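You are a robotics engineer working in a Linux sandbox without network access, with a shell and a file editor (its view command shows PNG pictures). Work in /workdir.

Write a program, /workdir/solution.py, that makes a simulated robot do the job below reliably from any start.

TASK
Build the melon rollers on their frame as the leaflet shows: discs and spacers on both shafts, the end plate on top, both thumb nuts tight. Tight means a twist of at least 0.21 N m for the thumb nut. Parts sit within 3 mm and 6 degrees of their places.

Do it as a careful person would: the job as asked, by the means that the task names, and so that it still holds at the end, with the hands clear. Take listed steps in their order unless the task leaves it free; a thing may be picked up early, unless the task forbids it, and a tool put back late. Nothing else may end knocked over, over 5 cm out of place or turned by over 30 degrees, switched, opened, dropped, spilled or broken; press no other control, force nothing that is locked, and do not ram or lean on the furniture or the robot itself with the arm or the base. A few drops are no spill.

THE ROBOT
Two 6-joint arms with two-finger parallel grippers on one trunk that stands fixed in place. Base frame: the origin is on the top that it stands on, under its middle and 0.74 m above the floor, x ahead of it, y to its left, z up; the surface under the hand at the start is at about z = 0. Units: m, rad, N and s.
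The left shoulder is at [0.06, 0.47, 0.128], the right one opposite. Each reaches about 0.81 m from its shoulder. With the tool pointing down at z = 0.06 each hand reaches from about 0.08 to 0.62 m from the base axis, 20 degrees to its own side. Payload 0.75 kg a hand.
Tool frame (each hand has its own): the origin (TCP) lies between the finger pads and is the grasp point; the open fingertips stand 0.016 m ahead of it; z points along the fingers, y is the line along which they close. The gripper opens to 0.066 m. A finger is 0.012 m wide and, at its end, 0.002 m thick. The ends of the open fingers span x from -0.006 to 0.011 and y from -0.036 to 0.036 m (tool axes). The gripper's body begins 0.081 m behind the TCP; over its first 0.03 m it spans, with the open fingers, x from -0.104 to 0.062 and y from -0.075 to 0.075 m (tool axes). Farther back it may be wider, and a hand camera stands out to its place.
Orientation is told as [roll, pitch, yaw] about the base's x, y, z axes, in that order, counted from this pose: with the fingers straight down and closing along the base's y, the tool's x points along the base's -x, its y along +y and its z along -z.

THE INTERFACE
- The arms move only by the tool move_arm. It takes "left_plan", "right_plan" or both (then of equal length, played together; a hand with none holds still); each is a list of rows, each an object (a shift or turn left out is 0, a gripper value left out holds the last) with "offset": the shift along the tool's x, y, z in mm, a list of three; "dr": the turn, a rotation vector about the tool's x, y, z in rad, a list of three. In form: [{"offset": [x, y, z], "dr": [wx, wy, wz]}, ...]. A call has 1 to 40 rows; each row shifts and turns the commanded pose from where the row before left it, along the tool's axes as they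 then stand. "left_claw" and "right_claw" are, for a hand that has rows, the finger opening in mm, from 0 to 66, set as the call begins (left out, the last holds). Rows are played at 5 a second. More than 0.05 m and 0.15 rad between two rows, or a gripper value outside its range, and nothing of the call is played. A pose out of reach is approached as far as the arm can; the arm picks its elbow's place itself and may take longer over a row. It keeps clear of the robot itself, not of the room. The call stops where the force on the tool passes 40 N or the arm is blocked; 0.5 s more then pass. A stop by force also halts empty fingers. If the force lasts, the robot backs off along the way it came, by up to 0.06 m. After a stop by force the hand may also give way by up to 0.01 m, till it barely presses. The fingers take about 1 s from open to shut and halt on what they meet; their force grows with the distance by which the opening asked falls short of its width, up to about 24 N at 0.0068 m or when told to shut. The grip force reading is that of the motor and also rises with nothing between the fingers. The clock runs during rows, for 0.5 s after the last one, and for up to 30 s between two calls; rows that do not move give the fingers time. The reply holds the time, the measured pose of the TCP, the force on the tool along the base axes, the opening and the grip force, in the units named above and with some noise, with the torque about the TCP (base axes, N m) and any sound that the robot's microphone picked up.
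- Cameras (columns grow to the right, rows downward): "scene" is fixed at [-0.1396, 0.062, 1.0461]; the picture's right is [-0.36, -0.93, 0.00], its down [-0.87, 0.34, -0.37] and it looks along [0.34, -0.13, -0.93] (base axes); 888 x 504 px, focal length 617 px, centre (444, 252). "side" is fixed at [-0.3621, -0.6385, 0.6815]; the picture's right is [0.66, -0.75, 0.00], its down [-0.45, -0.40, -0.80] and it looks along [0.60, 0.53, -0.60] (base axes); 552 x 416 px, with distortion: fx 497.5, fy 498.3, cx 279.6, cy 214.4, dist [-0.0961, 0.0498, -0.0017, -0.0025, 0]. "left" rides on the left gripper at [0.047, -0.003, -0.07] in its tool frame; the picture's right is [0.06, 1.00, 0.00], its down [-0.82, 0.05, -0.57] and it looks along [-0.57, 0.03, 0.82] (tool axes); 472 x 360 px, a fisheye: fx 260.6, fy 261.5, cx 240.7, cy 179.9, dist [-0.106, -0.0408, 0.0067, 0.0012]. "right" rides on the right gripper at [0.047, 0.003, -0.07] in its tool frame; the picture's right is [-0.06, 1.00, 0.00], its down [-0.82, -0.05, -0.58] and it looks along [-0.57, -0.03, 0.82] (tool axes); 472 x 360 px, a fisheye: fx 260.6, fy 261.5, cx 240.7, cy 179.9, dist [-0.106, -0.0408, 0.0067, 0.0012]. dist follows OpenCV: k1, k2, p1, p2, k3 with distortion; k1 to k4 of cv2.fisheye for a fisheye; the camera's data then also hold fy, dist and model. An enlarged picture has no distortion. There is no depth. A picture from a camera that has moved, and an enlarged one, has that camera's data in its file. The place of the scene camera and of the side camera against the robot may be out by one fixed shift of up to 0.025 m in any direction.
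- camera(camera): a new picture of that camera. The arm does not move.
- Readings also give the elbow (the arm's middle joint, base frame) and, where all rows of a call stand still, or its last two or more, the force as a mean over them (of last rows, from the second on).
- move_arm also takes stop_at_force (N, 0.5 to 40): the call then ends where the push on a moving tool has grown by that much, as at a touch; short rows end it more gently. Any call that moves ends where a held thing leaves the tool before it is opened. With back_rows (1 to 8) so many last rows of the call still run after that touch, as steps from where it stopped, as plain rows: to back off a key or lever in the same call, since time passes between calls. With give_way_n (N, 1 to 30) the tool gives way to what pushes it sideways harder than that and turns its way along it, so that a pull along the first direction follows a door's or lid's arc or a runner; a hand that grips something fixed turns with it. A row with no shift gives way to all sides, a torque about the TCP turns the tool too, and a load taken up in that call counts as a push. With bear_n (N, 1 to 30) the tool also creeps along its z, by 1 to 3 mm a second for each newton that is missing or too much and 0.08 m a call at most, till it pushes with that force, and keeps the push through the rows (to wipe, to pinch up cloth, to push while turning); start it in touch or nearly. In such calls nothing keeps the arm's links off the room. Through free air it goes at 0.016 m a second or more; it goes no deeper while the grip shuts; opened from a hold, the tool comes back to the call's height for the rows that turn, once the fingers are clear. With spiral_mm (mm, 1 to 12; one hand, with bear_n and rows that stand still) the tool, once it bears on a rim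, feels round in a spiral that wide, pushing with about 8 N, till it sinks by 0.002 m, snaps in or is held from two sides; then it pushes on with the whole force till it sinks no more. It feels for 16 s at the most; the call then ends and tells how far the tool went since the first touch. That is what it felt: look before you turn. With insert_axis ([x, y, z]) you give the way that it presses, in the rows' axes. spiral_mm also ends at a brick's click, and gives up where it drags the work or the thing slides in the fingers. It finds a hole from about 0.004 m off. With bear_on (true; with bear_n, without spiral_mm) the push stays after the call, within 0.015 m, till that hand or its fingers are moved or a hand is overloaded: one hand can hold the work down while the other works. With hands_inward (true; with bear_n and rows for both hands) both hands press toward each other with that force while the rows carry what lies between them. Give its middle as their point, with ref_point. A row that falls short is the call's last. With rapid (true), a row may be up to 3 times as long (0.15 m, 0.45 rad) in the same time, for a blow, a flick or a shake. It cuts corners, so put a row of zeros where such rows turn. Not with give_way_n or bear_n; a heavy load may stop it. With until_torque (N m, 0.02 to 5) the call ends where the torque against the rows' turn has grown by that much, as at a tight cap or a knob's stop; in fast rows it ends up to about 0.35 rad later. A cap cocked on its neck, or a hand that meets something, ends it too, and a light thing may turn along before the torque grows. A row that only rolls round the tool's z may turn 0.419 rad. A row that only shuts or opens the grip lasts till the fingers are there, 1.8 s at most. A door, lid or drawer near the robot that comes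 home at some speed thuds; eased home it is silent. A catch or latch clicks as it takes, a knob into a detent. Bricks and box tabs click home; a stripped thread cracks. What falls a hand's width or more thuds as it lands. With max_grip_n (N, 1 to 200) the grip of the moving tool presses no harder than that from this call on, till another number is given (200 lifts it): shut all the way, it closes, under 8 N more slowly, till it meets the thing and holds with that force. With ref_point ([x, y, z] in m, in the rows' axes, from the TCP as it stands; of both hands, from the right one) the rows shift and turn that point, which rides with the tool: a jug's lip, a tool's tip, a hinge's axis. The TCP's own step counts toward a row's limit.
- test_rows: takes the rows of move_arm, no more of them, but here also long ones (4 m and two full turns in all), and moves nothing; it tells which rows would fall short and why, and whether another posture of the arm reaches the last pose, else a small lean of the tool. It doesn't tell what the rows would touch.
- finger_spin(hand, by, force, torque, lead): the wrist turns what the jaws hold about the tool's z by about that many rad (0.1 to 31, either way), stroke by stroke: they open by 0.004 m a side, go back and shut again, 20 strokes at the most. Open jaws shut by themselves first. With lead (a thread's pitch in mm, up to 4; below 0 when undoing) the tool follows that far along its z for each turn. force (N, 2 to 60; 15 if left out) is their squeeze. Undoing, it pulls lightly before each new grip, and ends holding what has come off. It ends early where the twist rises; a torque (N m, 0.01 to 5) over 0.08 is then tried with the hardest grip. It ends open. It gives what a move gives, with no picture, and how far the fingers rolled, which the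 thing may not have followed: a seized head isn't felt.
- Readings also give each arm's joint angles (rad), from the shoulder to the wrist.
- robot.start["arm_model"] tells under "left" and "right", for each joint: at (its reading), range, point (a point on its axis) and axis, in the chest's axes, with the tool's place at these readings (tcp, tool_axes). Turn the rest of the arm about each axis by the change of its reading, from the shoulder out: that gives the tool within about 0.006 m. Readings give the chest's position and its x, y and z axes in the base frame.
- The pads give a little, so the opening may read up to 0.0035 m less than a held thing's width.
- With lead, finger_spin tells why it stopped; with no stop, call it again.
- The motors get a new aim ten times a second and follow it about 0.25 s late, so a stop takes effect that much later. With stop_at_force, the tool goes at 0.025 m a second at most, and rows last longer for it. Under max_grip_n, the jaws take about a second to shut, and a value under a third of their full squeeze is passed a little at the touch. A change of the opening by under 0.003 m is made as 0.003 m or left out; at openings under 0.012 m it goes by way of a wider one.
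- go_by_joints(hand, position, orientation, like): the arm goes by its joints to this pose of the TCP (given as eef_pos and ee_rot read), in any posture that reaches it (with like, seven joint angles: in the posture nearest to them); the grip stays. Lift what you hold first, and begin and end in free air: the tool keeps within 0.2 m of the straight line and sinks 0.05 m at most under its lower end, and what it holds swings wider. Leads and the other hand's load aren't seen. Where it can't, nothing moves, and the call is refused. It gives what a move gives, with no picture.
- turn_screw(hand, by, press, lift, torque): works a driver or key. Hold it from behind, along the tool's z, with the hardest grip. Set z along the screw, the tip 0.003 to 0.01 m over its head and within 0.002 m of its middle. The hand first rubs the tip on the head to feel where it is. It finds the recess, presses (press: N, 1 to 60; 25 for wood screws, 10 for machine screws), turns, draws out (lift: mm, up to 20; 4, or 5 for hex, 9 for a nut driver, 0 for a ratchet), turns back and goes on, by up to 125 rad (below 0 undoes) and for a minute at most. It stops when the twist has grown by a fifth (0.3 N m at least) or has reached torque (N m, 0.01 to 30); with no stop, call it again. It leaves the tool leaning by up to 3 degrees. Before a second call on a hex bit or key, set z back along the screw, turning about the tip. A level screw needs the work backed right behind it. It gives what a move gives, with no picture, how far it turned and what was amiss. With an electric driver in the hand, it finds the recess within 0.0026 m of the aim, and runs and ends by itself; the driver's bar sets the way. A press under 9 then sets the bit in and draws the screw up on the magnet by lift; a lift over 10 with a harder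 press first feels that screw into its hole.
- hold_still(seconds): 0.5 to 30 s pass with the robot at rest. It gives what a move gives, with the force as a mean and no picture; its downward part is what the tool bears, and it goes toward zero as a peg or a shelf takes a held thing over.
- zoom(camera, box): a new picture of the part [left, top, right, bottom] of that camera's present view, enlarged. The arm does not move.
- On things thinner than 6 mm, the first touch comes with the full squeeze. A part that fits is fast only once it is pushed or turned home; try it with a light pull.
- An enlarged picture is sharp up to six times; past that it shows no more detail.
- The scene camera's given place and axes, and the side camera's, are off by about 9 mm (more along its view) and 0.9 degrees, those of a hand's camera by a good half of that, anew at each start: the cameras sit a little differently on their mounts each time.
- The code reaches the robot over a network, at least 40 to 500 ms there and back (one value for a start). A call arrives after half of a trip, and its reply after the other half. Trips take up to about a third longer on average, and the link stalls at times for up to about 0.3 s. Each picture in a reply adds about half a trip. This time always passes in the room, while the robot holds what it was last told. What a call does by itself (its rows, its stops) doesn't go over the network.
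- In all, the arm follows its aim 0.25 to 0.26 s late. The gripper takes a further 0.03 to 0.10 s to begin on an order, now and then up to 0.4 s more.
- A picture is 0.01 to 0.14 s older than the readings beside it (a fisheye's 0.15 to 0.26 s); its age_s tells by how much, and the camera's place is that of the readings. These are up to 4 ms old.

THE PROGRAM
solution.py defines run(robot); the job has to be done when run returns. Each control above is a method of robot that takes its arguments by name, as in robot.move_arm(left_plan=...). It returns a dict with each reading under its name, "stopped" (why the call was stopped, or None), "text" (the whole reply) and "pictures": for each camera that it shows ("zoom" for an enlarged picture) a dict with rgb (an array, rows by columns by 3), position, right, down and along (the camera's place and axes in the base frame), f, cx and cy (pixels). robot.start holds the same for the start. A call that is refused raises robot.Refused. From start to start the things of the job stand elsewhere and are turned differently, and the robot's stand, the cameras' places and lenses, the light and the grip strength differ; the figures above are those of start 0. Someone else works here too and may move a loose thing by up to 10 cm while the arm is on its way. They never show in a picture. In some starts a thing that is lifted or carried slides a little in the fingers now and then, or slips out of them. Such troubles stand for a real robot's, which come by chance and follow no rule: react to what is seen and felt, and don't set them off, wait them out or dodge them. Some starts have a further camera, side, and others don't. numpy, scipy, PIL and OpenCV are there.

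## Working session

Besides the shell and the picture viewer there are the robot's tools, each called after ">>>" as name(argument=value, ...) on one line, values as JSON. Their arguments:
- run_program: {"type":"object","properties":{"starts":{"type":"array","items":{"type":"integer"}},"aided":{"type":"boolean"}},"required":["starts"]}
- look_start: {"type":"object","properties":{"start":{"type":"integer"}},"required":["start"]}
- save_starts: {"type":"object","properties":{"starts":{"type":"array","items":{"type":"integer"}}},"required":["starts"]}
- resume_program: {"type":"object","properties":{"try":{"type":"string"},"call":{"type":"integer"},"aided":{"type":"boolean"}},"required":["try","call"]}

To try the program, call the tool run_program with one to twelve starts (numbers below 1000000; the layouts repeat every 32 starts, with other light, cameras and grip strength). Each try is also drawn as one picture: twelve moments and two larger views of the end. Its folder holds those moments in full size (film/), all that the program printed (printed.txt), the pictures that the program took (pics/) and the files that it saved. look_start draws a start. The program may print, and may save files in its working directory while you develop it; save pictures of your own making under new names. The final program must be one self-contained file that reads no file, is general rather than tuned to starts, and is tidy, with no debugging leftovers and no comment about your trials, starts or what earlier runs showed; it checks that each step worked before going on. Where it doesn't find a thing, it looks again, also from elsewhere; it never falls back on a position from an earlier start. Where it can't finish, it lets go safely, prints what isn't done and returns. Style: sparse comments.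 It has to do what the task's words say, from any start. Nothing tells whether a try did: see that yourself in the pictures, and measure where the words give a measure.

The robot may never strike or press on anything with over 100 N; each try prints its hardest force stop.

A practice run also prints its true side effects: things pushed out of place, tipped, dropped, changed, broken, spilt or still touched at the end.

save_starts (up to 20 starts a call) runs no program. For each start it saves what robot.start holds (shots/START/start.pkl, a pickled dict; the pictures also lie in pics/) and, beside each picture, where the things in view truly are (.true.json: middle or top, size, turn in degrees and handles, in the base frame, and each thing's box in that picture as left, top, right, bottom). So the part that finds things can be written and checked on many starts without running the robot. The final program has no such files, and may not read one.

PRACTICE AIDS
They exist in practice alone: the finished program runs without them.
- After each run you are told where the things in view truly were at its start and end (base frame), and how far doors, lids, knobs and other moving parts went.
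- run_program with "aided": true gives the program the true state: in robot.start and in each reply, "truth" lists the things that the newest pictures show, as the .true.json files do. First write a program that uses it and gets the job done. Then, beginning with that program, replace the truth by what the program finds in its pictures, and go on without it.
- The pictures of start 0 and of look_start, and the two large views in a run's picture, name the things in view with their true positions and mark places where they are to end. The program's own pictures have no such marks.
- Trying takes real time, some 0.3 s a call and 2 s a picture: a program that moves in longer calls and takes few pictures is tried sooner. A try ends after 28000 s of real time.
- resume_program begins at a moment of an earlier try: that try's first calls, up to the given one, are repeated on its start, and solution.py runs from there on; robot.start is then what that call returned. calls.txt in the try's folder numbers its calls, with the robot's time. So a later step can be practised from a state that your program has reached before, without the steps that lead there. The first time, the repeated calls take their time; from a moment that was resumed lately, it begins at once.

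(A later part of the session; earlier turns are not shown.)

View /workdir/tmp/m0.png

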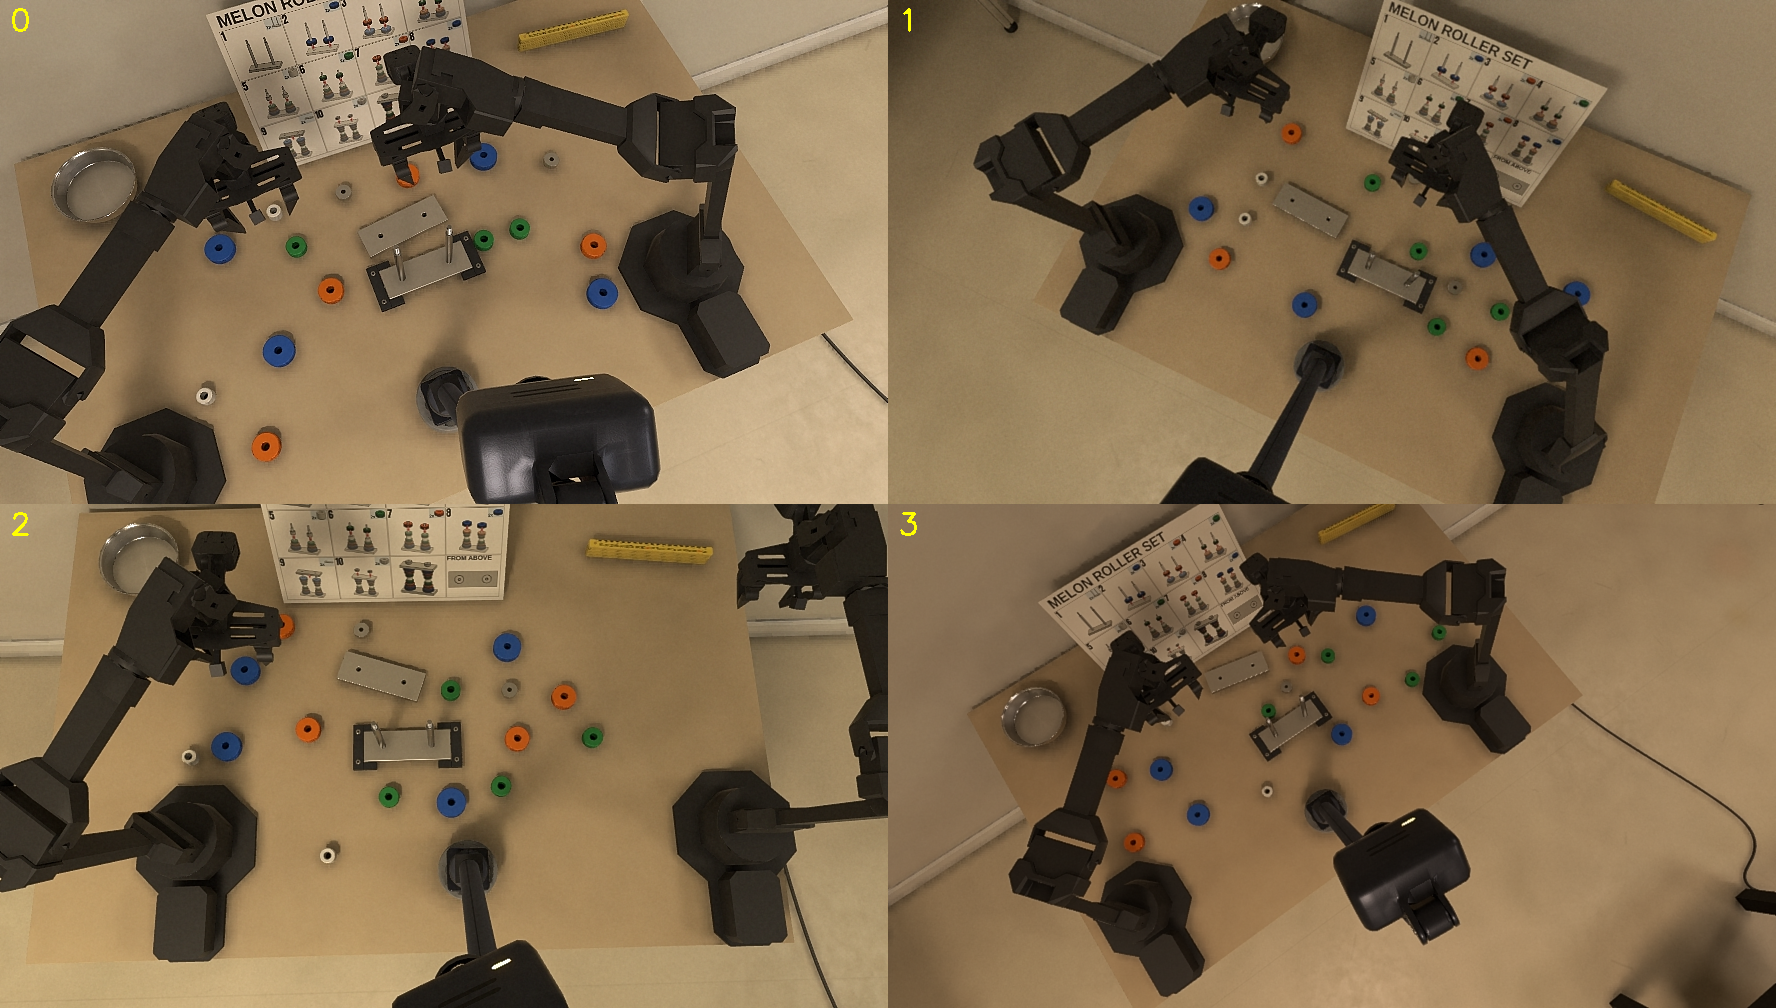

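View /workdir/tmp/m1.png

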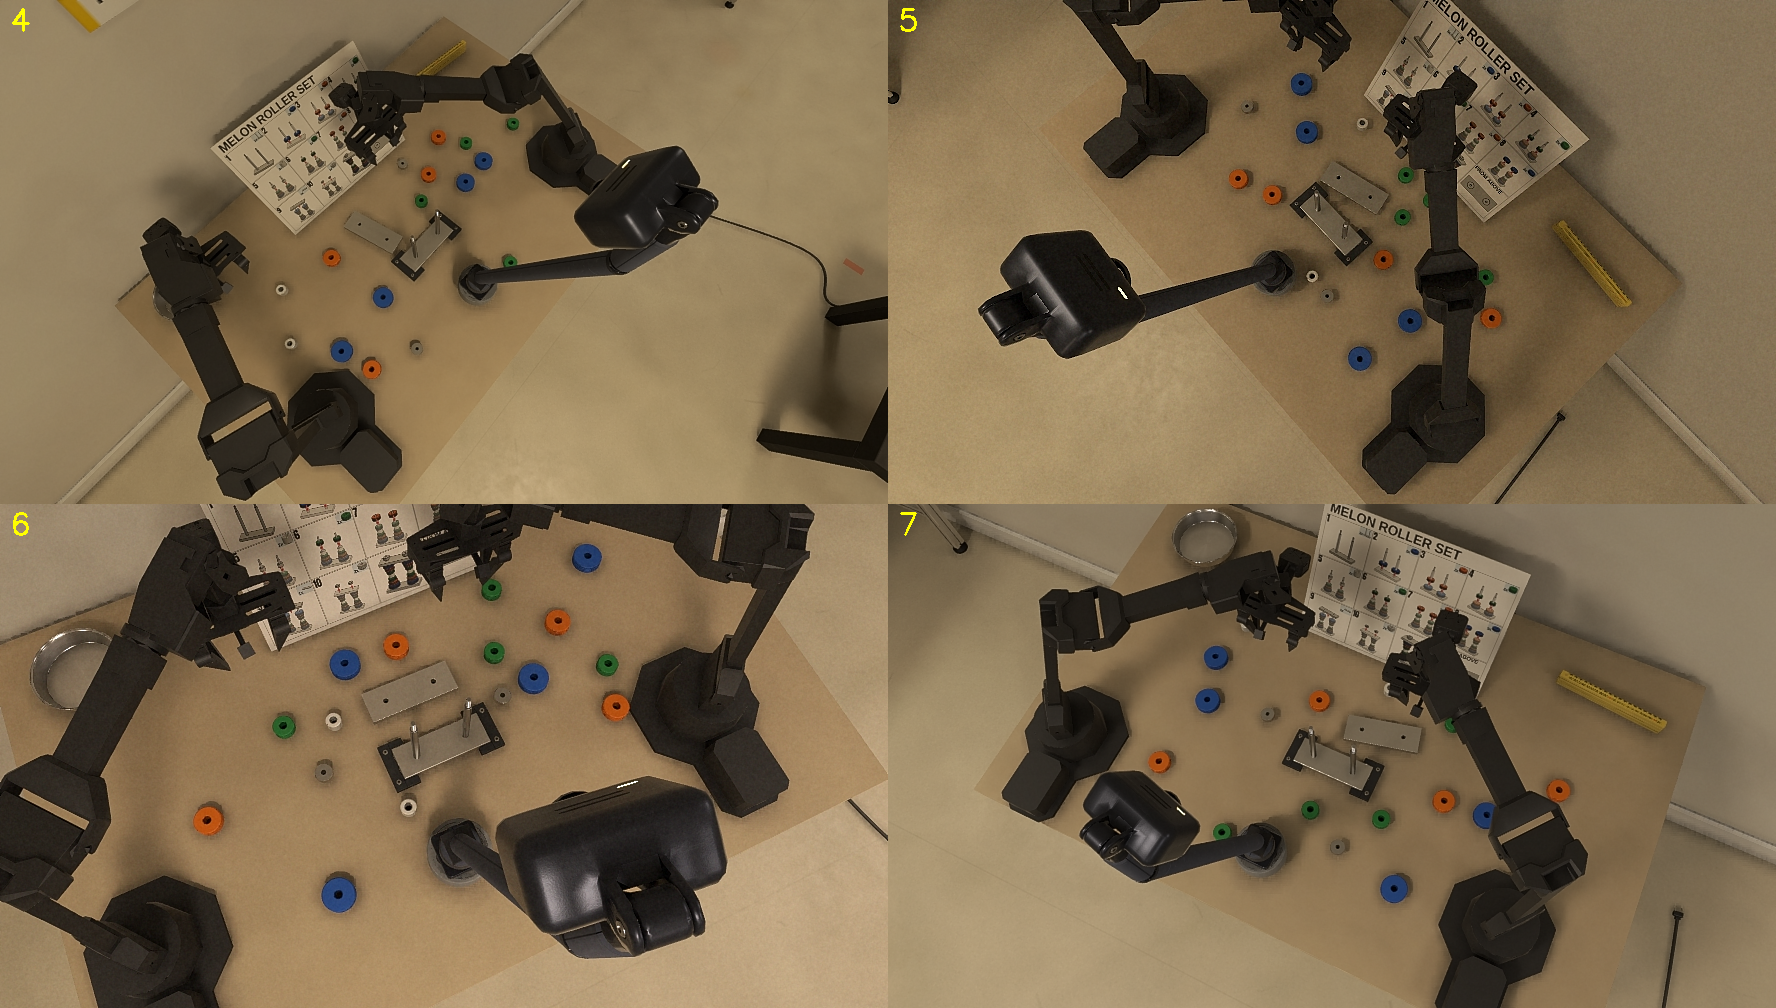

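View /workdir/tmp/m2.png

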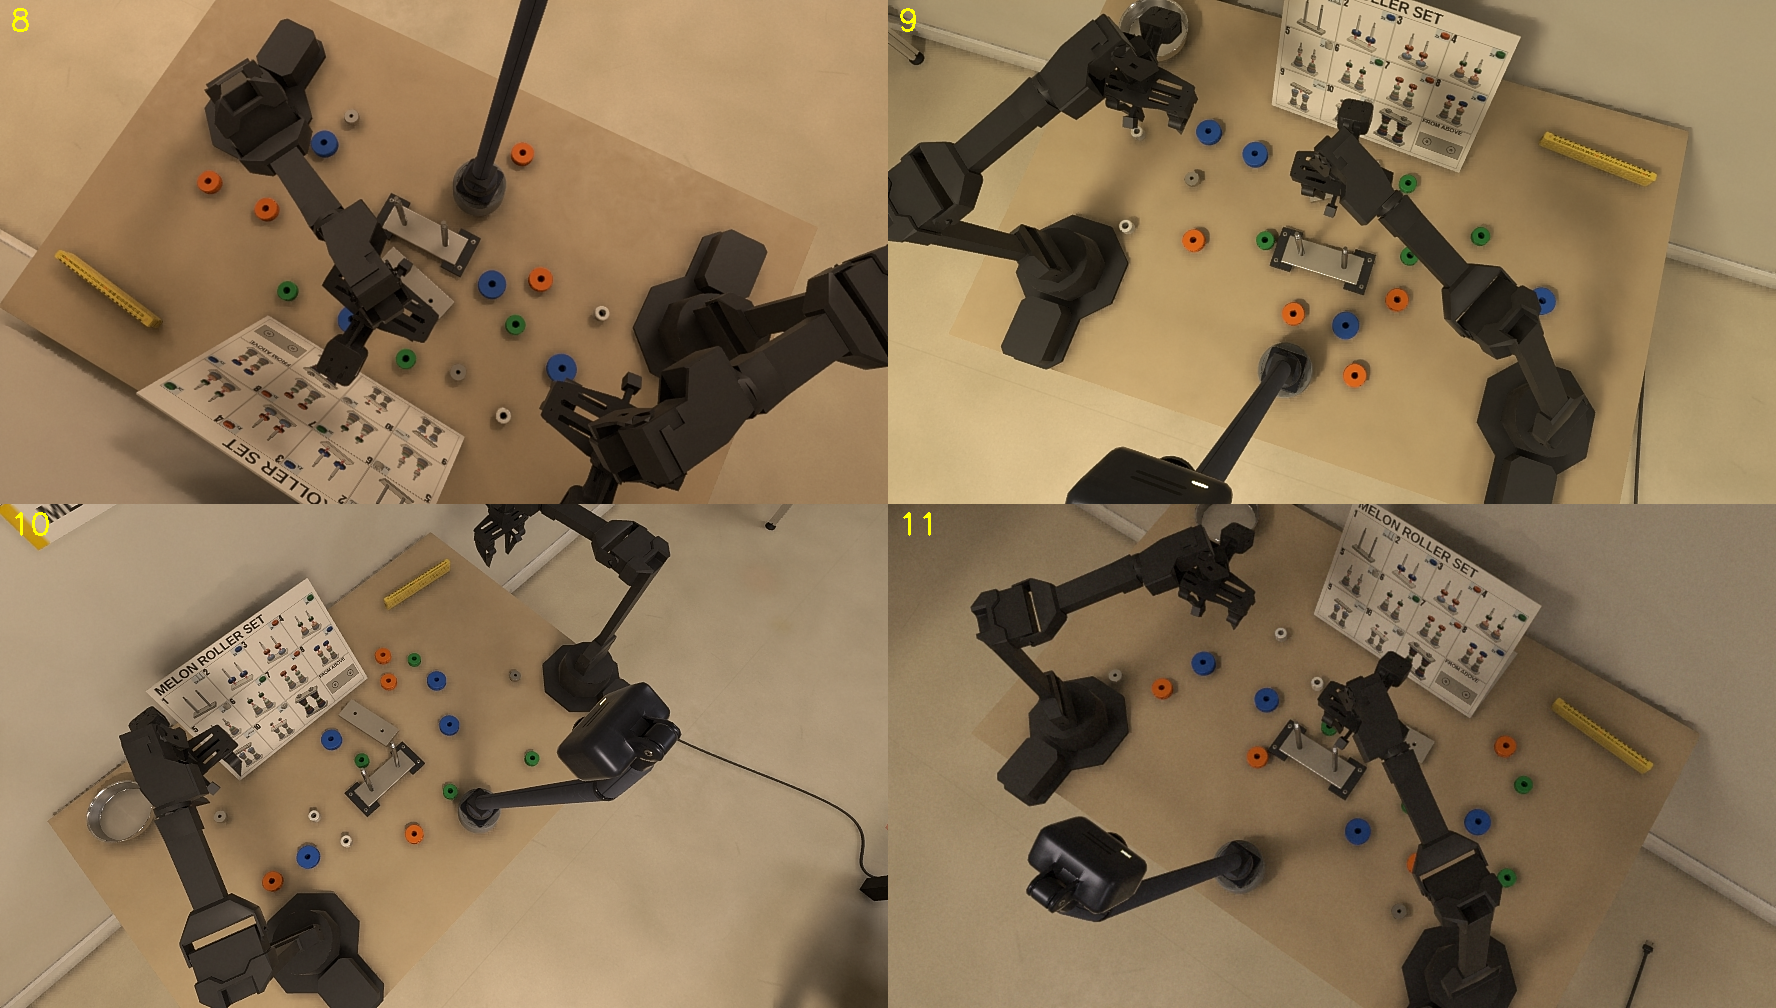

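```bash
cd /workdir; cat > tmp/lay.py <<'E'
import json, glob, numpy as np, cv2, pickle
img=np.full((700,1300,3),255,np.uint8)
P=lambda x,y:(int(650-y*1000),int(580-x*1000))
col={'large disc':(255,0,0),'medium disc':(0,128,255),'small disc':(0,160,0),'spacer sleeve':(200,0,200),'thumb nut':(0,0,0),'end plate':(0,0,255)}
for i in range(32):
    th={}
    for f in glob.glob(f'shots/{i}/pics/*.true.json'):
        for t in json.load(open(f))['things']:
            th[(t['name'],tuple(t['centre']))]=t
    from collections import Counter
    c=Counter(k[0] for k in th)
    pl=[ (t['centre'],t['yaw']) for t in th.values() if t['name']=='end plate']
    s=pickle.load(open(f'shots/{i}/start.pkl','rb'))
    print(i,[c[k] for k in col],[k for k in c if k not in col],pl, 'side' in s['pictures'], s['pictures']['scene']['position'].round(2), {t['tilt'] for t in th.values()})
    for t in th.values():
        if t['name'] in col: cv2.circle(img,P(*t['centre'][:2]),5,col[t['name']],-1)
for y in (.47,-.47): cv2.circle(img,P(.06,y),100,(0,0,0),1)
cv2.circle(img,P(0,0),50,(0,0,0),1)
for x in np.arange(-.1,.6,.1): cv2.line(img,P(x,-.6),P(x,.6),(200,200,200))
for y in np.arange(-.6,.61,.1): cv2.line(img,P(-.1,y),P(.5,y),(200,200,200))
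cv2.imwrite('tmp/lay.png',img)
E
python3 tmp/lay.py
cat > solution.py <<'E'
import numpy as np, pickle
def run(robot):
    s=robot.start
    print([m for m in dir(robot) if not m.startswith('_')])
    r=robot.move_arm(left_plan=[{"offset":[0,40,0]}]*8, right_plan=[{"offset":[0,-45,0]}]*8)
    print(r['text']); print(r.keys()); print({k:list(v.keys()) for k,v in r['pictures'].items()})
    r=robot.camera(camera='scene'); print(r['text'])
    for cam,box in [('scene',[200,0,500,170]),('side',[300,30,480,220]),('side',[190,150,320,260]),('scene',[340,180,500,320]),('scene',[255,170,375,270])]:
        r=robot.zoom(camera=cam,box=box); print(r['text']); print({k:(v if k!='rgb' else v.shape) for k,v in r['pictures']['zoom'].items()})
    print(r.get('truth'))
E
```

```text
0 [4, 4, 4, 2, 1, 1] [] [([0.32, -0.042, 0.006], -84.0)] True [-0.14  0.06  1.05] {0}
1 [4, 4, 4, 2, 1, 1] [] [([0.287, 0.156, 0.006], -94.0)] True [ 0.03 -0.02  1.07] {0}
2 [4, 4, 4, 2, 1, 1] [] [([0.359, 0.146, 0.006], -108.0)] True [-0.03  0.02  1.1 ] {0}
3 [4, 4, 4, 2, 1, 1] [] [([0.42, -0.017, 0.006], 78.0)] True [-0.07  0.04  1.09] {0}
4 [4, 4, 4, 2, 1, 1] [] [([0.31, 0.068, 0.006], -169.0)] True [-0.1   0.25  1.04] {0}
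5 [4, 4, 4, 2, 1, 1] [] [([0.273, 0.026, 0.006], -75.0)] True [ 0.   -0.17  1.09] {0}
6 [4, 4, 4, 2, 1, 1] [] [([0.286, -0.042, 0.006], -91.0)] True [-0.14  0.1   1.01] {0}
7 [4, 4, 4, 2, 1, 1] [] [([0.33, -0.115, 0.006], 103.0)] True [-0.22 -0.27  1.38] {0}
8 [4, 4, 4, 2, 1, 1] [] [([0.222, -0.022, 0.006], 76.0)] True [0.32 0.13 1.01] {0}
9 [4, 4, 4, 2, 1, 1] [] [([0.396, 0.007, 0.006], 120.0)] True [-0.01 -0.1   1.11] {0}
10 [4, 4, 4, 2, 1, 1] [] [([0.367, 0.028, 0.006], -169.0)] True [-0.13  0.27  1.11] {0}
11 [4, 4, 4, 2, 1, 1] [] [([0.412, -0.11, 0.006], 92.0)] True [-0.07 -0.28  1.39] {0}
12 [4, 4, 4, 2, 1, 1] [] [([0.35, 0.05, 0.006], -87.0)] True [-0.1  -0.02  1.07] {0}
13 [4, 4, 4, 2, 1, 1] [] [([0.469, -0.13, 0.006], 69.0)] True [-0.1  -0.12  1.07] {0}
14 [4, 4, 4, 2, 1, 1] [] [([0.4, 0.063, 0.006], -91.0)] True [-0.06  0.18  1.03] {0}
15 [4, 4, 4, 2, 1, 1] [] [([0.443, 0.102, 0.006], -177.0)] True [0.32 0.08 1.1 ] {0}
16 [4, 4, 4, 2, 1, 1] [] [([0.418, 0.017, 0.006], -93.0)] True [-0.02 -0.07  1.07] {0}
17 [4, 4, 4, 2, 1, 1] [] [([0.44, -0.169, 0.006], 125.0)] True [-0.05  0.19  1.36] {0}
18 [4, 4, 4, 2, 1, 1] [] [([0.416, 0.041, 0.006], 0.0)] True [0.08 0.12 1.  ] {0}
19 [4, 4, 4, 2, 1, 1] [] [([0.454, -0.02, 0.006], 90.0)] True [-0.13 -0.1   1.38] {0}
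20 [4, 4, 4, 2, 1, 1] [] [([0.384, 0.006, 0.006], -104.0)] True [ 0.08 -0.16  1.09] {0}
21 [4, 4, 4, 2, 1, 1] [] [([0.365, 0.031, 0.006], 79.0)] True [0.08 0.13 1.1 ] {0}
22 [4, 4, 4, 2, 1, 1] [] [([0.361, -0.045, 0.006], -68.0)] True [-0.07  0.03  0.63] {0}
23 [4, 4, 4, 2, 1, 1] [] [([0.348, 0.002, 0.006], 2.0)] True [-0.03  0.12  1.13] {0}
24 [4, 4, 4, 2, 1, 1] [] [([0.425, -0.006, 0.006], 71.0)] True [-0.15  0.31  1.06] {0}
25 [4, 4, 4, 2, 1, 1] [] [([0.433, -0.115, 0.006], -45.0)] True [-0.01  0.07  1.13] {0}
26 [4, 4, 4, 2, 1, 1] [] [([0.386, -0.061, 0.006], 98.0)] True [ 0.09 -0.15  1.09] {0}
27 [4, 4, 4, 2, 1, 1] [] [([0.403, -0.001, 0.006], -90.0)] True [ 0.06 -0.22  1.12] {0}
28 [4, 4, 4, 2, 1, 1] [] [([0.378, -0.03, 0.006], -167.0)] True [ 0.01 -0.01  1.13] {0}
29 [4, 4, 4, 2, 1, 1] [] [([0.403, 0.094, 0.006], -79.0)] True [-0.08 -0.18  1.05] {0}
30 [4, 4, 4, 2, 1, 1] [] [([0.445, -0.001, 0.006], -177.0)] True [ 0.05 -0.12  1.12] {0}
31 [4, 4, 4, 2, 1, 1] [] [([0.328, -0.026, 0.006], 112.0)] True [-0.02  0.1   1.  ] {0}
```

>>> run_program(starts=[0], aided=true)

```text
start 0: the program ran to its end; ended at 3 s after 7 calls; force stops 0; side effects: none; picture: runs/004_start0/film.png
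truly, at the start (base frame, m): large disc middle [0.068, -0.318, 0.009], turned 75.0 degrees; large disc middle [0.183, 0.231, 0.009], turned -59.0 degrees; medium disc middle [0.154, -0.344, 0.009], turned -88.0 degrees; medium disc middle [0.251, 0.117, 0.009], turned -142.0 degrees; small disc middle [0.353, 0.149, 0.009], turned -31.0 degrees; small disc middle [0.354, -0.49, 0.009], turned 153.0 degrees; spacer sleeve middle [0.432, 0.166, 0.01], turned 151.0 degrees; spacer sleeve middle [0.156, 0.363, 0.01], turned -83.0 degrees; small disc middle [0.238, -0.167, 0.009], turned 10.0 degrees; small disc middle [0.234, -0.236, 0.009], turned 53.0 degrees; medium disc middle [0.043, 0.294, 0.009], turned -42.0 degrees; medium disc middle [0.412, -0.087, 0.009], turned 121.0 degrees; large disc middle [0.4, 0.276, 0.009], turned -25.0 degrees; large disc middle [0.396, -0.235, 0.009], turned -74.0 degrees; end plate middle [0.32, -0.042, 0.006], turned -84.0 degrees; thumb nut middle [0.422, 0.036, 0.009], turned 8.0 degrees
truly, at the end (base frame, m): large disc middle [0.068, -0.318, 0.009], turned 75.0 degrees; large disc middle [0.183, 0.231, 0.009], turned -59.0 degrees; medium disc middle [0.154, -0.344, 0.009], turned -88.0 degrees; medium disc middle [0.251, 0.117, 0.009], turned -142.0 degrees; small disc middle [0.353, 0.149, 0.009], turned -31.0 degrees; small disc middle [0.354, -0.49, 0.009], turned 153.0 degrees; spacer sleeve middle [0.432, 0.166, 0.01], turned 151.0 degrees; spacer sleeve middle [0.156, 0.363, 0.01], turned -83.0 degrees; small disc middle [0.238, -0.167, 0.009], turned 10.0 degrees; small disc middle [0.234, -0.236, 0.009], turned 53.0 degrees; medium disc middle [0.043, 0.294, 0.009], turned -42.0 degrees; medium disc middle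 [0.412, -0.087, 0.009], turned 121.0 degrees; large disc middle [0.4, 0.276, 0.009], turned -25.0 degrees; large disc middle [0.396, -0.235, 0.009], turned -74.0 degrees; end plate middle [0.32, -0.042, 0.006], turned -84.0 degrees; thumb nut middle [0.422, 0.036, 0.009], turned 8.0 degrees
([-0.1396,  0.062 ,  1.0461]), 'right': array([-0.3633, -0.9317,  0.    ]), 'down': array([-0.8665,  0.3379, -0.3673]), 'along': array([ 0.3422, -0.1334, -0.9301]), 'f': 3108.8, 'cx': 1094.2, 'cy': 413.3, 'age_s': 0.109, 'rgb': (504, 888, 3)}
[{'name': 'large disc', 'centre': [0.068, -0.318, 0.009], 'size': [0.052, 0.052, 0.017], 'yaw': 75.0, 'tilt': 0, 'foot_top_z': [0.0, 0.017]}, {'name': 'large disc', 'centre': [0.183, 0.231, 0.009], 'size': [0.052, 0.052, 0.017], 'yaw': -59.0, 'tilt': 0, 'foot_top_z': [0.0, 0.017]}, {'name': 'medium disc', 'centre': [0.154, -0.344, 0.009], 'size': [0.044, 0.044, 0.017], 'yaw': -88.0, 'tilt': 0, 'foot_top_z': [0.0, 0.017]}, {'name': 'medium disc', 'centre': [0.251, 0.117, 0.009], 'size': [0.044, 0.044, 0.017], 'yaw': -142.0, 'tilt': 0, 'foot_top_z': [0.0, 0.017]}, {'name': 'small disc', 'centre': [0.353, 0.149, 0.009], 'size': [0.036, 0.036, 0.017], 'yaw': -31.0, 'tilt': 0, 'foot_top_z': [0.0, 0.017]}, {'name': 'small disc', 'centre': [0.354, -0.49, 0.009], 'size': [0.036, 0.036, 0.017], 'yaw': 153.0, 'tilt': 0, 'foot_top_z': [0.0, 0.017]}, {'name': 'spacer sleeve', 'centre': [0.432, 0.166, 0.01], 'size': [0.026, 0.026, 0.02], 'yaw': 151.0, 'tilt': 0, 'foot_top_z': [0.0, 0.02]}, {'name': 'spacer sleeve', 'centre': [0.156, 0.363, 0.01], 'size': [0.026, 0.026, 0.02], 'yaw': -83.0, 'tilt': 0, 'foot_top_z': [0.0, 0.02]}, {'name': 'small disc', 'centre': [0.238, -0.167, 0.009], 'size': [0.036, 0.036, 0.017], 'yaw': 10.0, 'tilt': 0, 'foot_top_z': [0.0,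 0.017]}, {'name': 'small disc', 'centre': [0.234, -0.236, 0.009], 'size': [0.036, 0.036, 0.017], 'yaw': 53.0, 'tilt': 0, 'foot_top_z': [0.0, 0.017]}, {'name': 'medium disc', 'centre': [0.043, 0.294, 0.009], 'size': [0.044, 0.044, 0.017], 'yaw': -42.0, 'tilt': 0, 'foot_top_z': [0.0, 0.017]}, {'name': 'medium disc', 'centre': [0.412, -0.087, 0.009], 'size': [0.044, 0.044, 0.017], 'yaw': 121.0, 'tilt': 0, 'foot_top_z': [0.0, 0.017]}, {'name': 'large disc', 'centre': [0.4, 0.276, 0.009], 'size': [0.052, 0.052, 0.017], 'yaw': -25.0, 'tilt': 0, 'foot_top_z': [0.0, 0.017]}, {'name': 'large disc', 'centre': [0.396, -0.235, 0.009], 'size': [0.052, 0.052, 0.017], 'yaw': -74.0, 'tilt': 0, 'foot_top_z': [0.0, 0.017]}, {'name': 'end plate', 'centre': [0.32, -0.042, 0.006], 'size': [0.156, 0.056, 0.012], 'yaw': -84.0, 'tilt': 0, 'foot_top_z': [0.0, 0.012]}, {'name': 'thumb nut', 'centre': [0.422, 0.036, 0.009], 'size': [0.03, 0.03, 0.017], 'yaw': 8.0, 'tilt': 0, 'foot_top_z': [0.0, 0.017]}]
```

```bash
cd /workdir; ls -R runs/004_start0; cut -c1-600 runs/004_start0/printed.txt | head -60; cat runs/004_start0/calls.txt | cut -c1-300
```

```text
runs/004_start0:
calls.txt
film
film.png
pics
printed.txt
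solution.py

runs/004_start0/film:
00_0s.png
01_0s.png
02_0s.png
03_2s.png
04_2s.png
05_2s.png
06_2s.png
07_2s.png
08_2s.png
09_3s.png
10_3s.png
11_3s.png

runs/004_start0/pics:
000_left.json
000_left.png
000_right.json
000_right.png
000_scene.json
000_scene.png
000_side.json
000_side.png
002_scene.json
002_scene.png
003_zoom.json
003_zoom.png
004_zoom.json
004_zoom.png
005_zoom.json
005_zoom.png
006_zoom.json
006_zoom.png
007_zoom.json
007_zoom.png
['Refused', 'start']
time: 2.2
left_eef_pos: [0.321, 0.4752, 0.226]
left_ee_rot: [-0.003, 0.019, -0.006]
left_contact_force: [10.8, -0.5, 4.6]
left_ft_torque: [-0.02, 0.33, 0.0]
left_gripper_width: 0.066
left_grasp_force: 0.1
left_joint angles: [-0.023, -0.311, 0.0, 1.902, 0.003, 1.571, -0.026]
left_elbow: [0.025, 0.4691, 0.4319]
right_eef_pos: [0.276, -0.4524, 0.2741]
right_ee_rot: [0.002, 0.012, 0.004]
right_contact_force: [8.8, 0.2, 5.8]
right_ft_torque: [0.0, -0.36, -0.05]
right_gripper_width: 0.066
right_grasp_force: 0.2
right_joint angles: [0.079, -0.449, 0.0, 1.854, 0.002, 1.751, 0.075]
right_elbow: [-0.0159, -0.4761, 0.4242]
left joints allow a turn about the tool's z of: [2.967, -2.967]
right joints allow a turn about the tool's z of: [2.967, -2.967]
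chest position: [-0.0001, 0.0002, 0.128]
chest axes: [[1.0, 0.0, 0.0], [0.0, 1.0, 0.0], [0.0, 0.0, 1.0]]
dict_keys(['stopped', 'text', 'time', 'left_eef_pos', 'left_ee_rot', 'left_contact_force', 'left_ft_torque', 'left_gripper_width', 'left_grasp_force', 'left_joint angles', 'left_elbow', 'right_eef_pos', 'right_ee_rot', 'right_contact_force', 'right_ft_torque', 'right_gripper_width', 'right_grasp_force', 'right_joint angles', 'right_elbow', "left joints allow a turn about the tool's z of", "right joints allow a turn about the tool's z of", 'chest position', 'chest axes', 'truth', 'pictures'])
{}
taken
2.96 times; it has an f, cx and cy of its own
{'position': array([-0.1396,  0.062 ,  1.0461]), 'right': array([-0.3633, -0.9317,  0.    ]), 'down': array([-0.8665,  0.3379, -0.3673]), 'along': array([ 0.3422, -0.1334, -0.9301]), 'f': 1825.8, 'cx': 722.2, 'cy': 745.9, 'age_s': 0.096, 'rgb': (504, 888, 3)}
2.14 times; it has an f, cx and cy of its own
{'position': array([-0.3621, -0.6385,  0.6815]), 'right': array([ 0.66  , -0.7512,  0.    ]), 'down': array([-0.4521, -0.3972, -0.7987]), 'along': array([ 0.6   ,  0.5272, -0.6018]), 'f': 1066.7, 'cx': 33.0, 'cy': 404.7, 'age_s': 0.103, 'rgb': (417, 552, 3)}
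3.79 times; it has an f, cx and cy of its own
{'position': array([-0.3621, -0.6385,  0.6815]), 'right': array([ 0.66  , -0.7512,  0.    ]), 'down': array([-0.4521, -0.3972, -0.7987]), 'along': array([ 0.6   ,  0.5272, -0.6018]), 'f': 1883.2, 'cx': 369.2, 'cy': 244.0, 'age_s': 0.12, 'rgb': (417, 552, 3)}
3.60 times; it has an f, cx and cy of its own
{'position': array([-0.1396,  0.062 ,  1.0461]), 'right': array([-0.3633, -0.9317,  0.    ]), 'down': array([-0.8665,  0.3379, -0.3673]), 'along': array([ 0.3422, -0.1334, -0.9301]), 'f': 2220.6, 'cx': 530.4, 'cy': 259.2, 'age_s': 0.125, 'rgb': (504, 888, 3)}
5.04 times; it has an f, cx and cy of its own
{'position': array([-0.1396,  0.062 ,  1.0461]), 'right': array([-0.3633, -0.9317,  0.    ]), 'down': array([-0.8665,  0.3379, -0.3673]), 'along': array([ 0.3422, -0.1334, -0.9301]), 'f': 3108.8, 'cx': 1094.2, 'cy': 413.3, 'age_s': 0.109, 'rgb': (504, 888, 3)}
[{'name': 'large disc', 'centre': [0.068, -0.318, 0.009], 'size': [0.052, 0.052, 0.017], 'yaw': 75.0, 'tilt': 0, 'foot_top_z': [0.0, 0.017]}, {'name': 'large disc', 'centre': [0.183, 0.231, 0.009], 'size': [0.052, 0.052, 0.017], 'yaw': -59.0, 'tilt': 0, 'foot_top_z': [0.0, 0.017]}, {'name': 'medium disc', 'centre': [0.154, -0.344, 0.009], 'size': [0.044, 0.044, 0.017], 'yaw': -88.0, 'tilt': 0, 'foot_top_z': [0.0, 0.017]}, {'name': 'medium disc', 'centre': [0.251, 0.117, 0.009], 'size': [0.044, 0.044, 0.017], 'yaw': -142.0, 'tilt': 0, 'foot_top_z': [0.0, 0.017]}, {'name': 'small disc', 'centre'
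1 2.2 s move_arm
2 2.3 s camera
3 2.4 s zoom
4 2.6 s zoom
5 2.7 s zoom
6 2.9 s zoom
7 3.0 s zoom
```

View /workdir/runs/004_start0/film.png

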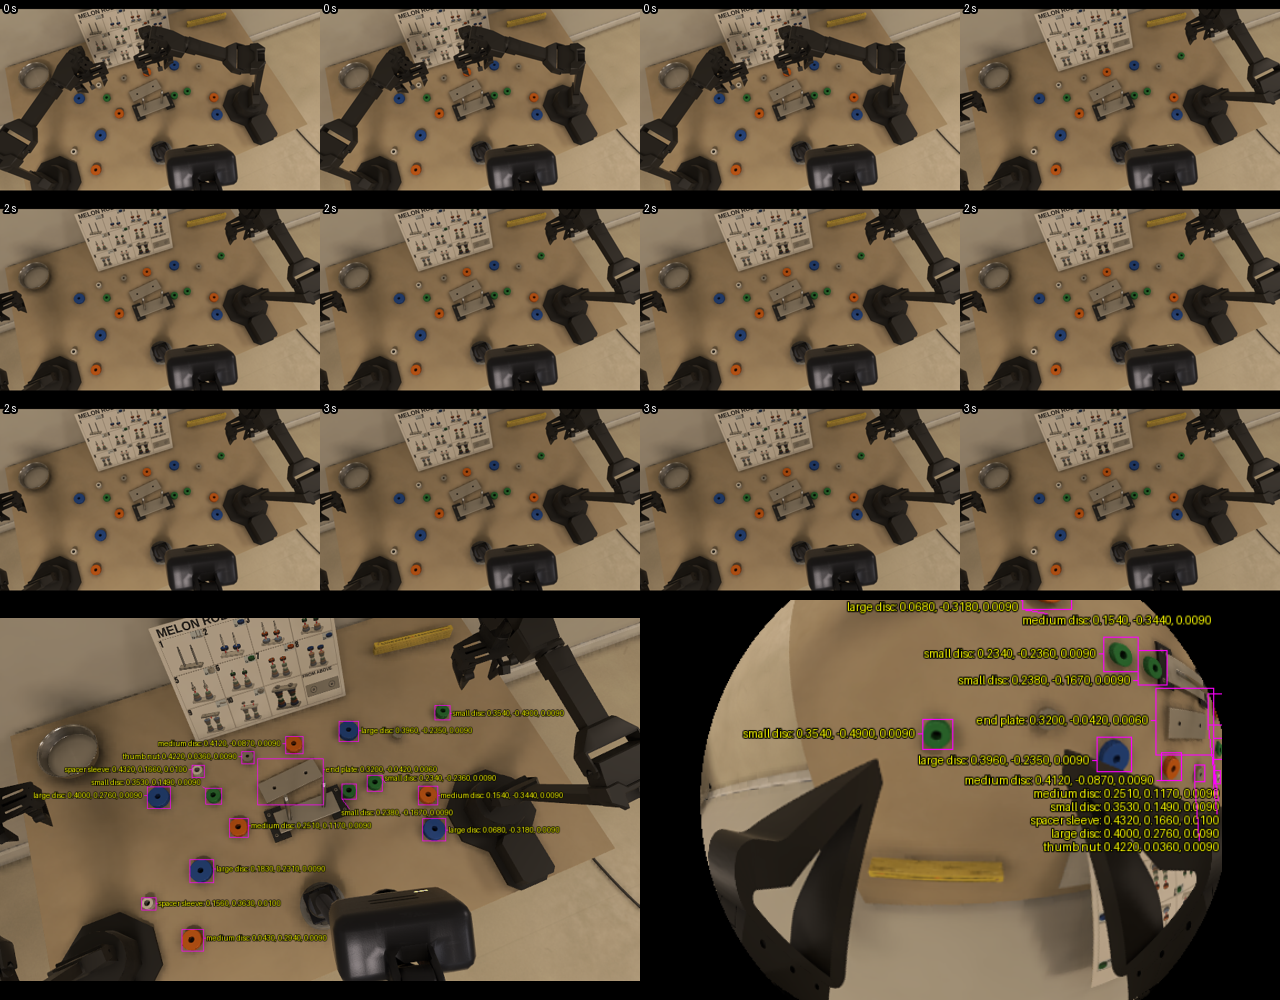

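View /workdir/tmp/lay.png

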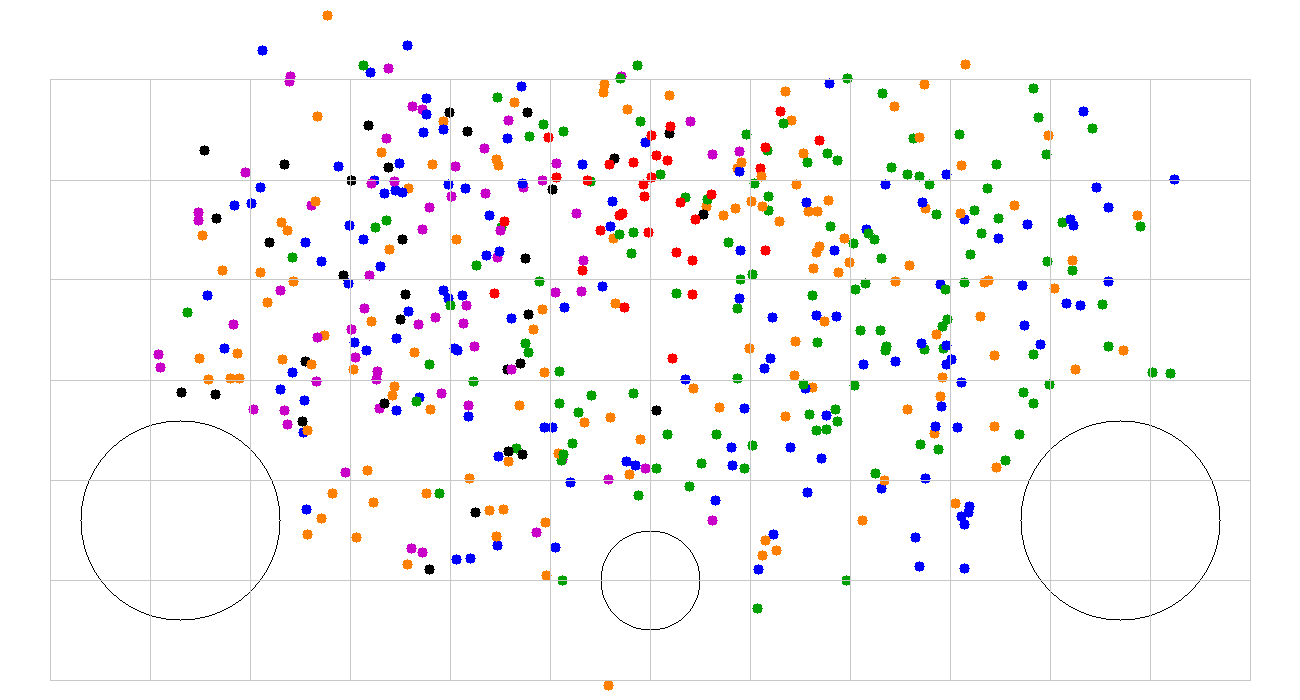

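View /workdir/runs/004_start0/pics/003_zoom.png

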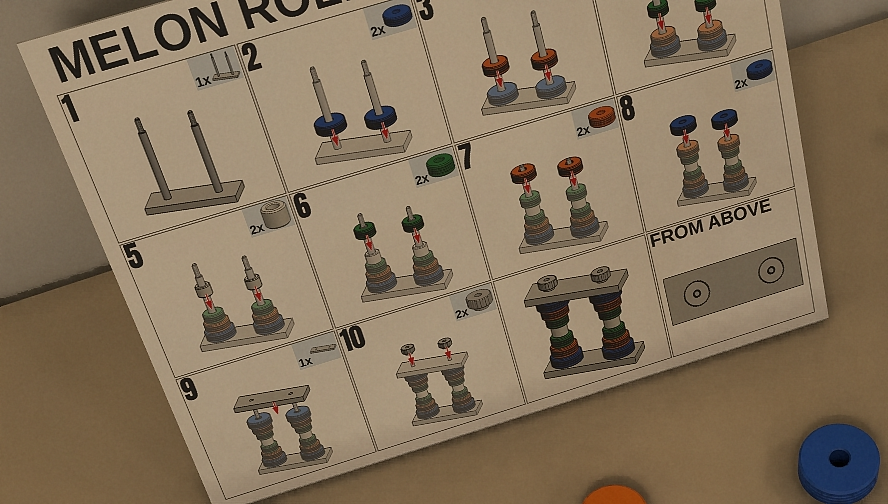

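View /workdir/runs/004_start0/pics/005_zoom.png

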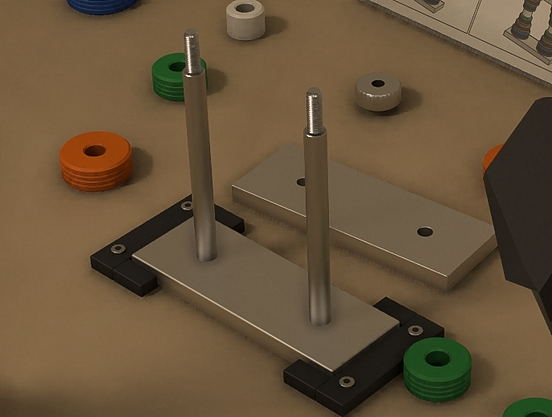

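View /workdir/runs/004_start0/pics/006_zoom.png

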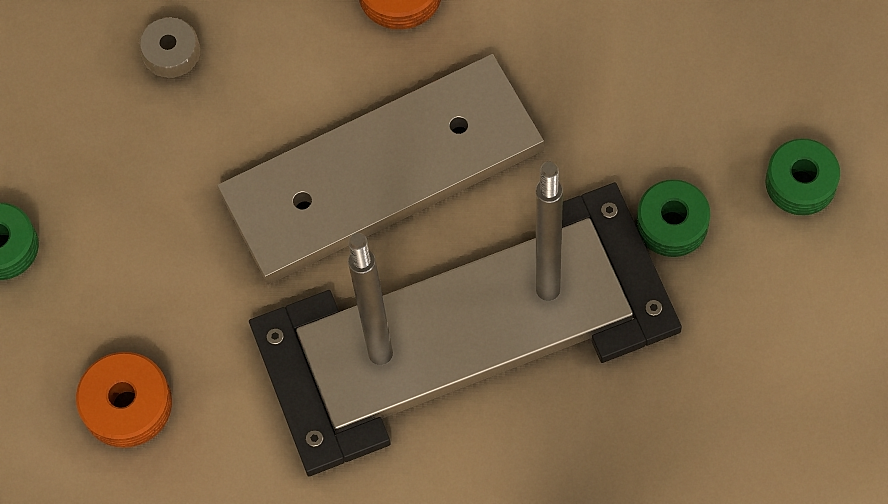

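View /workdir/runs/004_start0/pics/007_zoom.png

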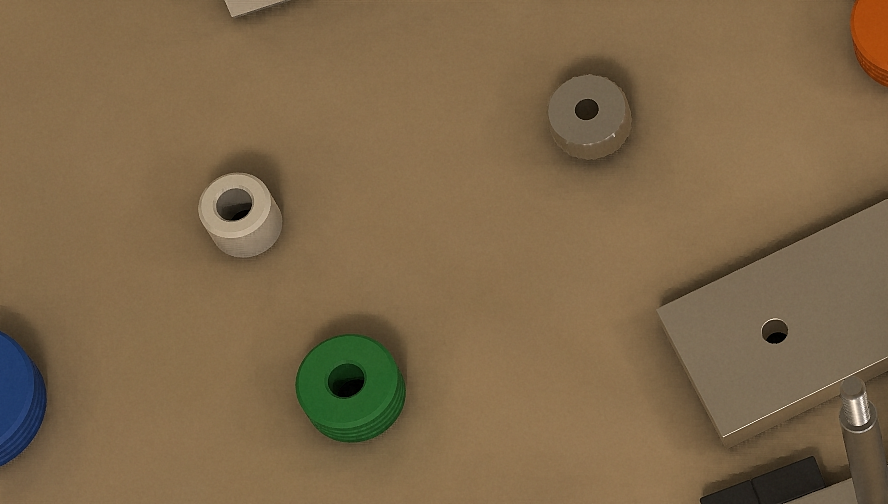

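```bash
cd /workdir; mkdir -p dev; cat > dev/lib0.py <<'E'
import numpy as np, pickle, cv2, os
from scipy.spatial.transform import Rotation as Rot
R0=np.diag([-1.,1,-1])
def rot(rpy): return Rot.from_euler('xyz',rpy).as_matrix()@R0
def rv(v): return Rot.from_rotvec(v).as_matrix()
def logr(R): return Rot.from_matrix(R).as_rotvec()
LOG=[]
class Arm:
    def __init__(s,robot,h):
        s.robot=robot; s.h=h; s.last=robot.start
        s.cp,s.cR=s.pose()
    def pose(s):
        return np.array(s.last[s.h+'_eef_pos']),rot(s.last[s.h+'_ee_rot'])
    def rows(s,p,R,step=.04,ang=.12,n=None):
        w=logr(s.cR.T@R); d=p-s.cp
        n=n or max(1,int(np.ceil(max(np.linalg.norm(d)/step,np.linalg.norm(w)/ang))))
        out=[]
        for i in range(n):
            Ri=s.cR@rv(w*i/n)
            out.append({'offset':(Ri.T@d/n*1000).tolist(),'dr':(w/n).tolist()})
        return out
    def go(s,p,R=None,claw=None,hold=0,tag='',step=.04,n=None,**kw):
        p=np.array(p,float); R=s.cR if R is None else R
        rows=s.rows(p,R,step=step,n=n)+[{'offset':[0,0,0]}]*hold
        a={s.h+'_plan':rows}
        if claw is not None: a[s.h+'_claw']=claw
        s.last=s.robot.move_arm(**a,**kw)
        s.cp,s.cR=p,R
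        s.show(tag)
        return s.last
    def show(s,tag=''):
        mp,mR=s.pose(); l=s.last
        print(tag,'t',l['time'],'p',(mp*1000).round(1),'err',((mp-s.cp)*1000).round(1),np.degrees(logr(mR@s.cR.T)).round(1),'F',l[s.h+'_contact_force'],'w',l[s.h+'_gripper_width'],l[s.h+'_grasp_force'],l['stopped'] or '')
        LOG.append(dict(kind='move',h=s.h,tag=tag,cp=s.cp,cR=s.cR,r={k:v for k,v in l.items() if k!='pictures'}))
    def pic(s,tag='',cam=None,box=None):
        r=s.robot.camera(camera=cam or s.h) if box is None else s.robot.zoom(camera=cam or s.h,box=box)
        p=list(r['pictures'].values())[0]
        LOG.append(dict(kind='pic',h=s.h,cam=cam or s.h,tag=tag,pic=p,r={k:v for k,v in s.last.items() if k!='pictures'},truth=r.get('truth')))
        return p,r
def dump(robot):
    pickle.dump((robot.start,LOG),open('log.pkl','wb'))
E
cat > dev/e1.py <<'E'
def run(robot):
    print(os.getcwd())
    L=Arm(robot,'left'); R=Arm(robot,'right')
    L.go([.32,.47,.25],R0)
    R.go([.25,-.25,.12],R0)
    for i in range(3): R.go(R.cp,hold=2,tag='still')
    for ax in range(3):
        for d in [1]*6+[-1]*12+[1]*6:
            R.go(R.cp+np.eye(3)[ax]*d*.001,tag=f'ax{ax} {d}')
    p,r=R.pic('open'); print(r.keys())
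    R.pic('side',cam='side',box=[250,60,430,260])
    R.go(R.cp,rot([0,0,1.]))
    R.pic('side',cam='side',box=[250,60,430,260])
    R.go(R.cp,rot([0,0,-.8]))
    R.pic('side',cam='side',box=[250,60,430,260])
    R.go(R.cp,R0)
    for w in (52,36,26,0):
        R.go(R.cp,claw=w,hold=6); R.pic(f'w{w}')
    R.pic('zoomtips',box=[180,100,300,200])
    R.go(R.cp,claw=66,hold=6)
    R.pic('zoomtips',box=[110,60,370,260])
    dump(robot)
E
cat dev/lib0.py dev/e1.py > solution.py
```

```text
(no output)
```

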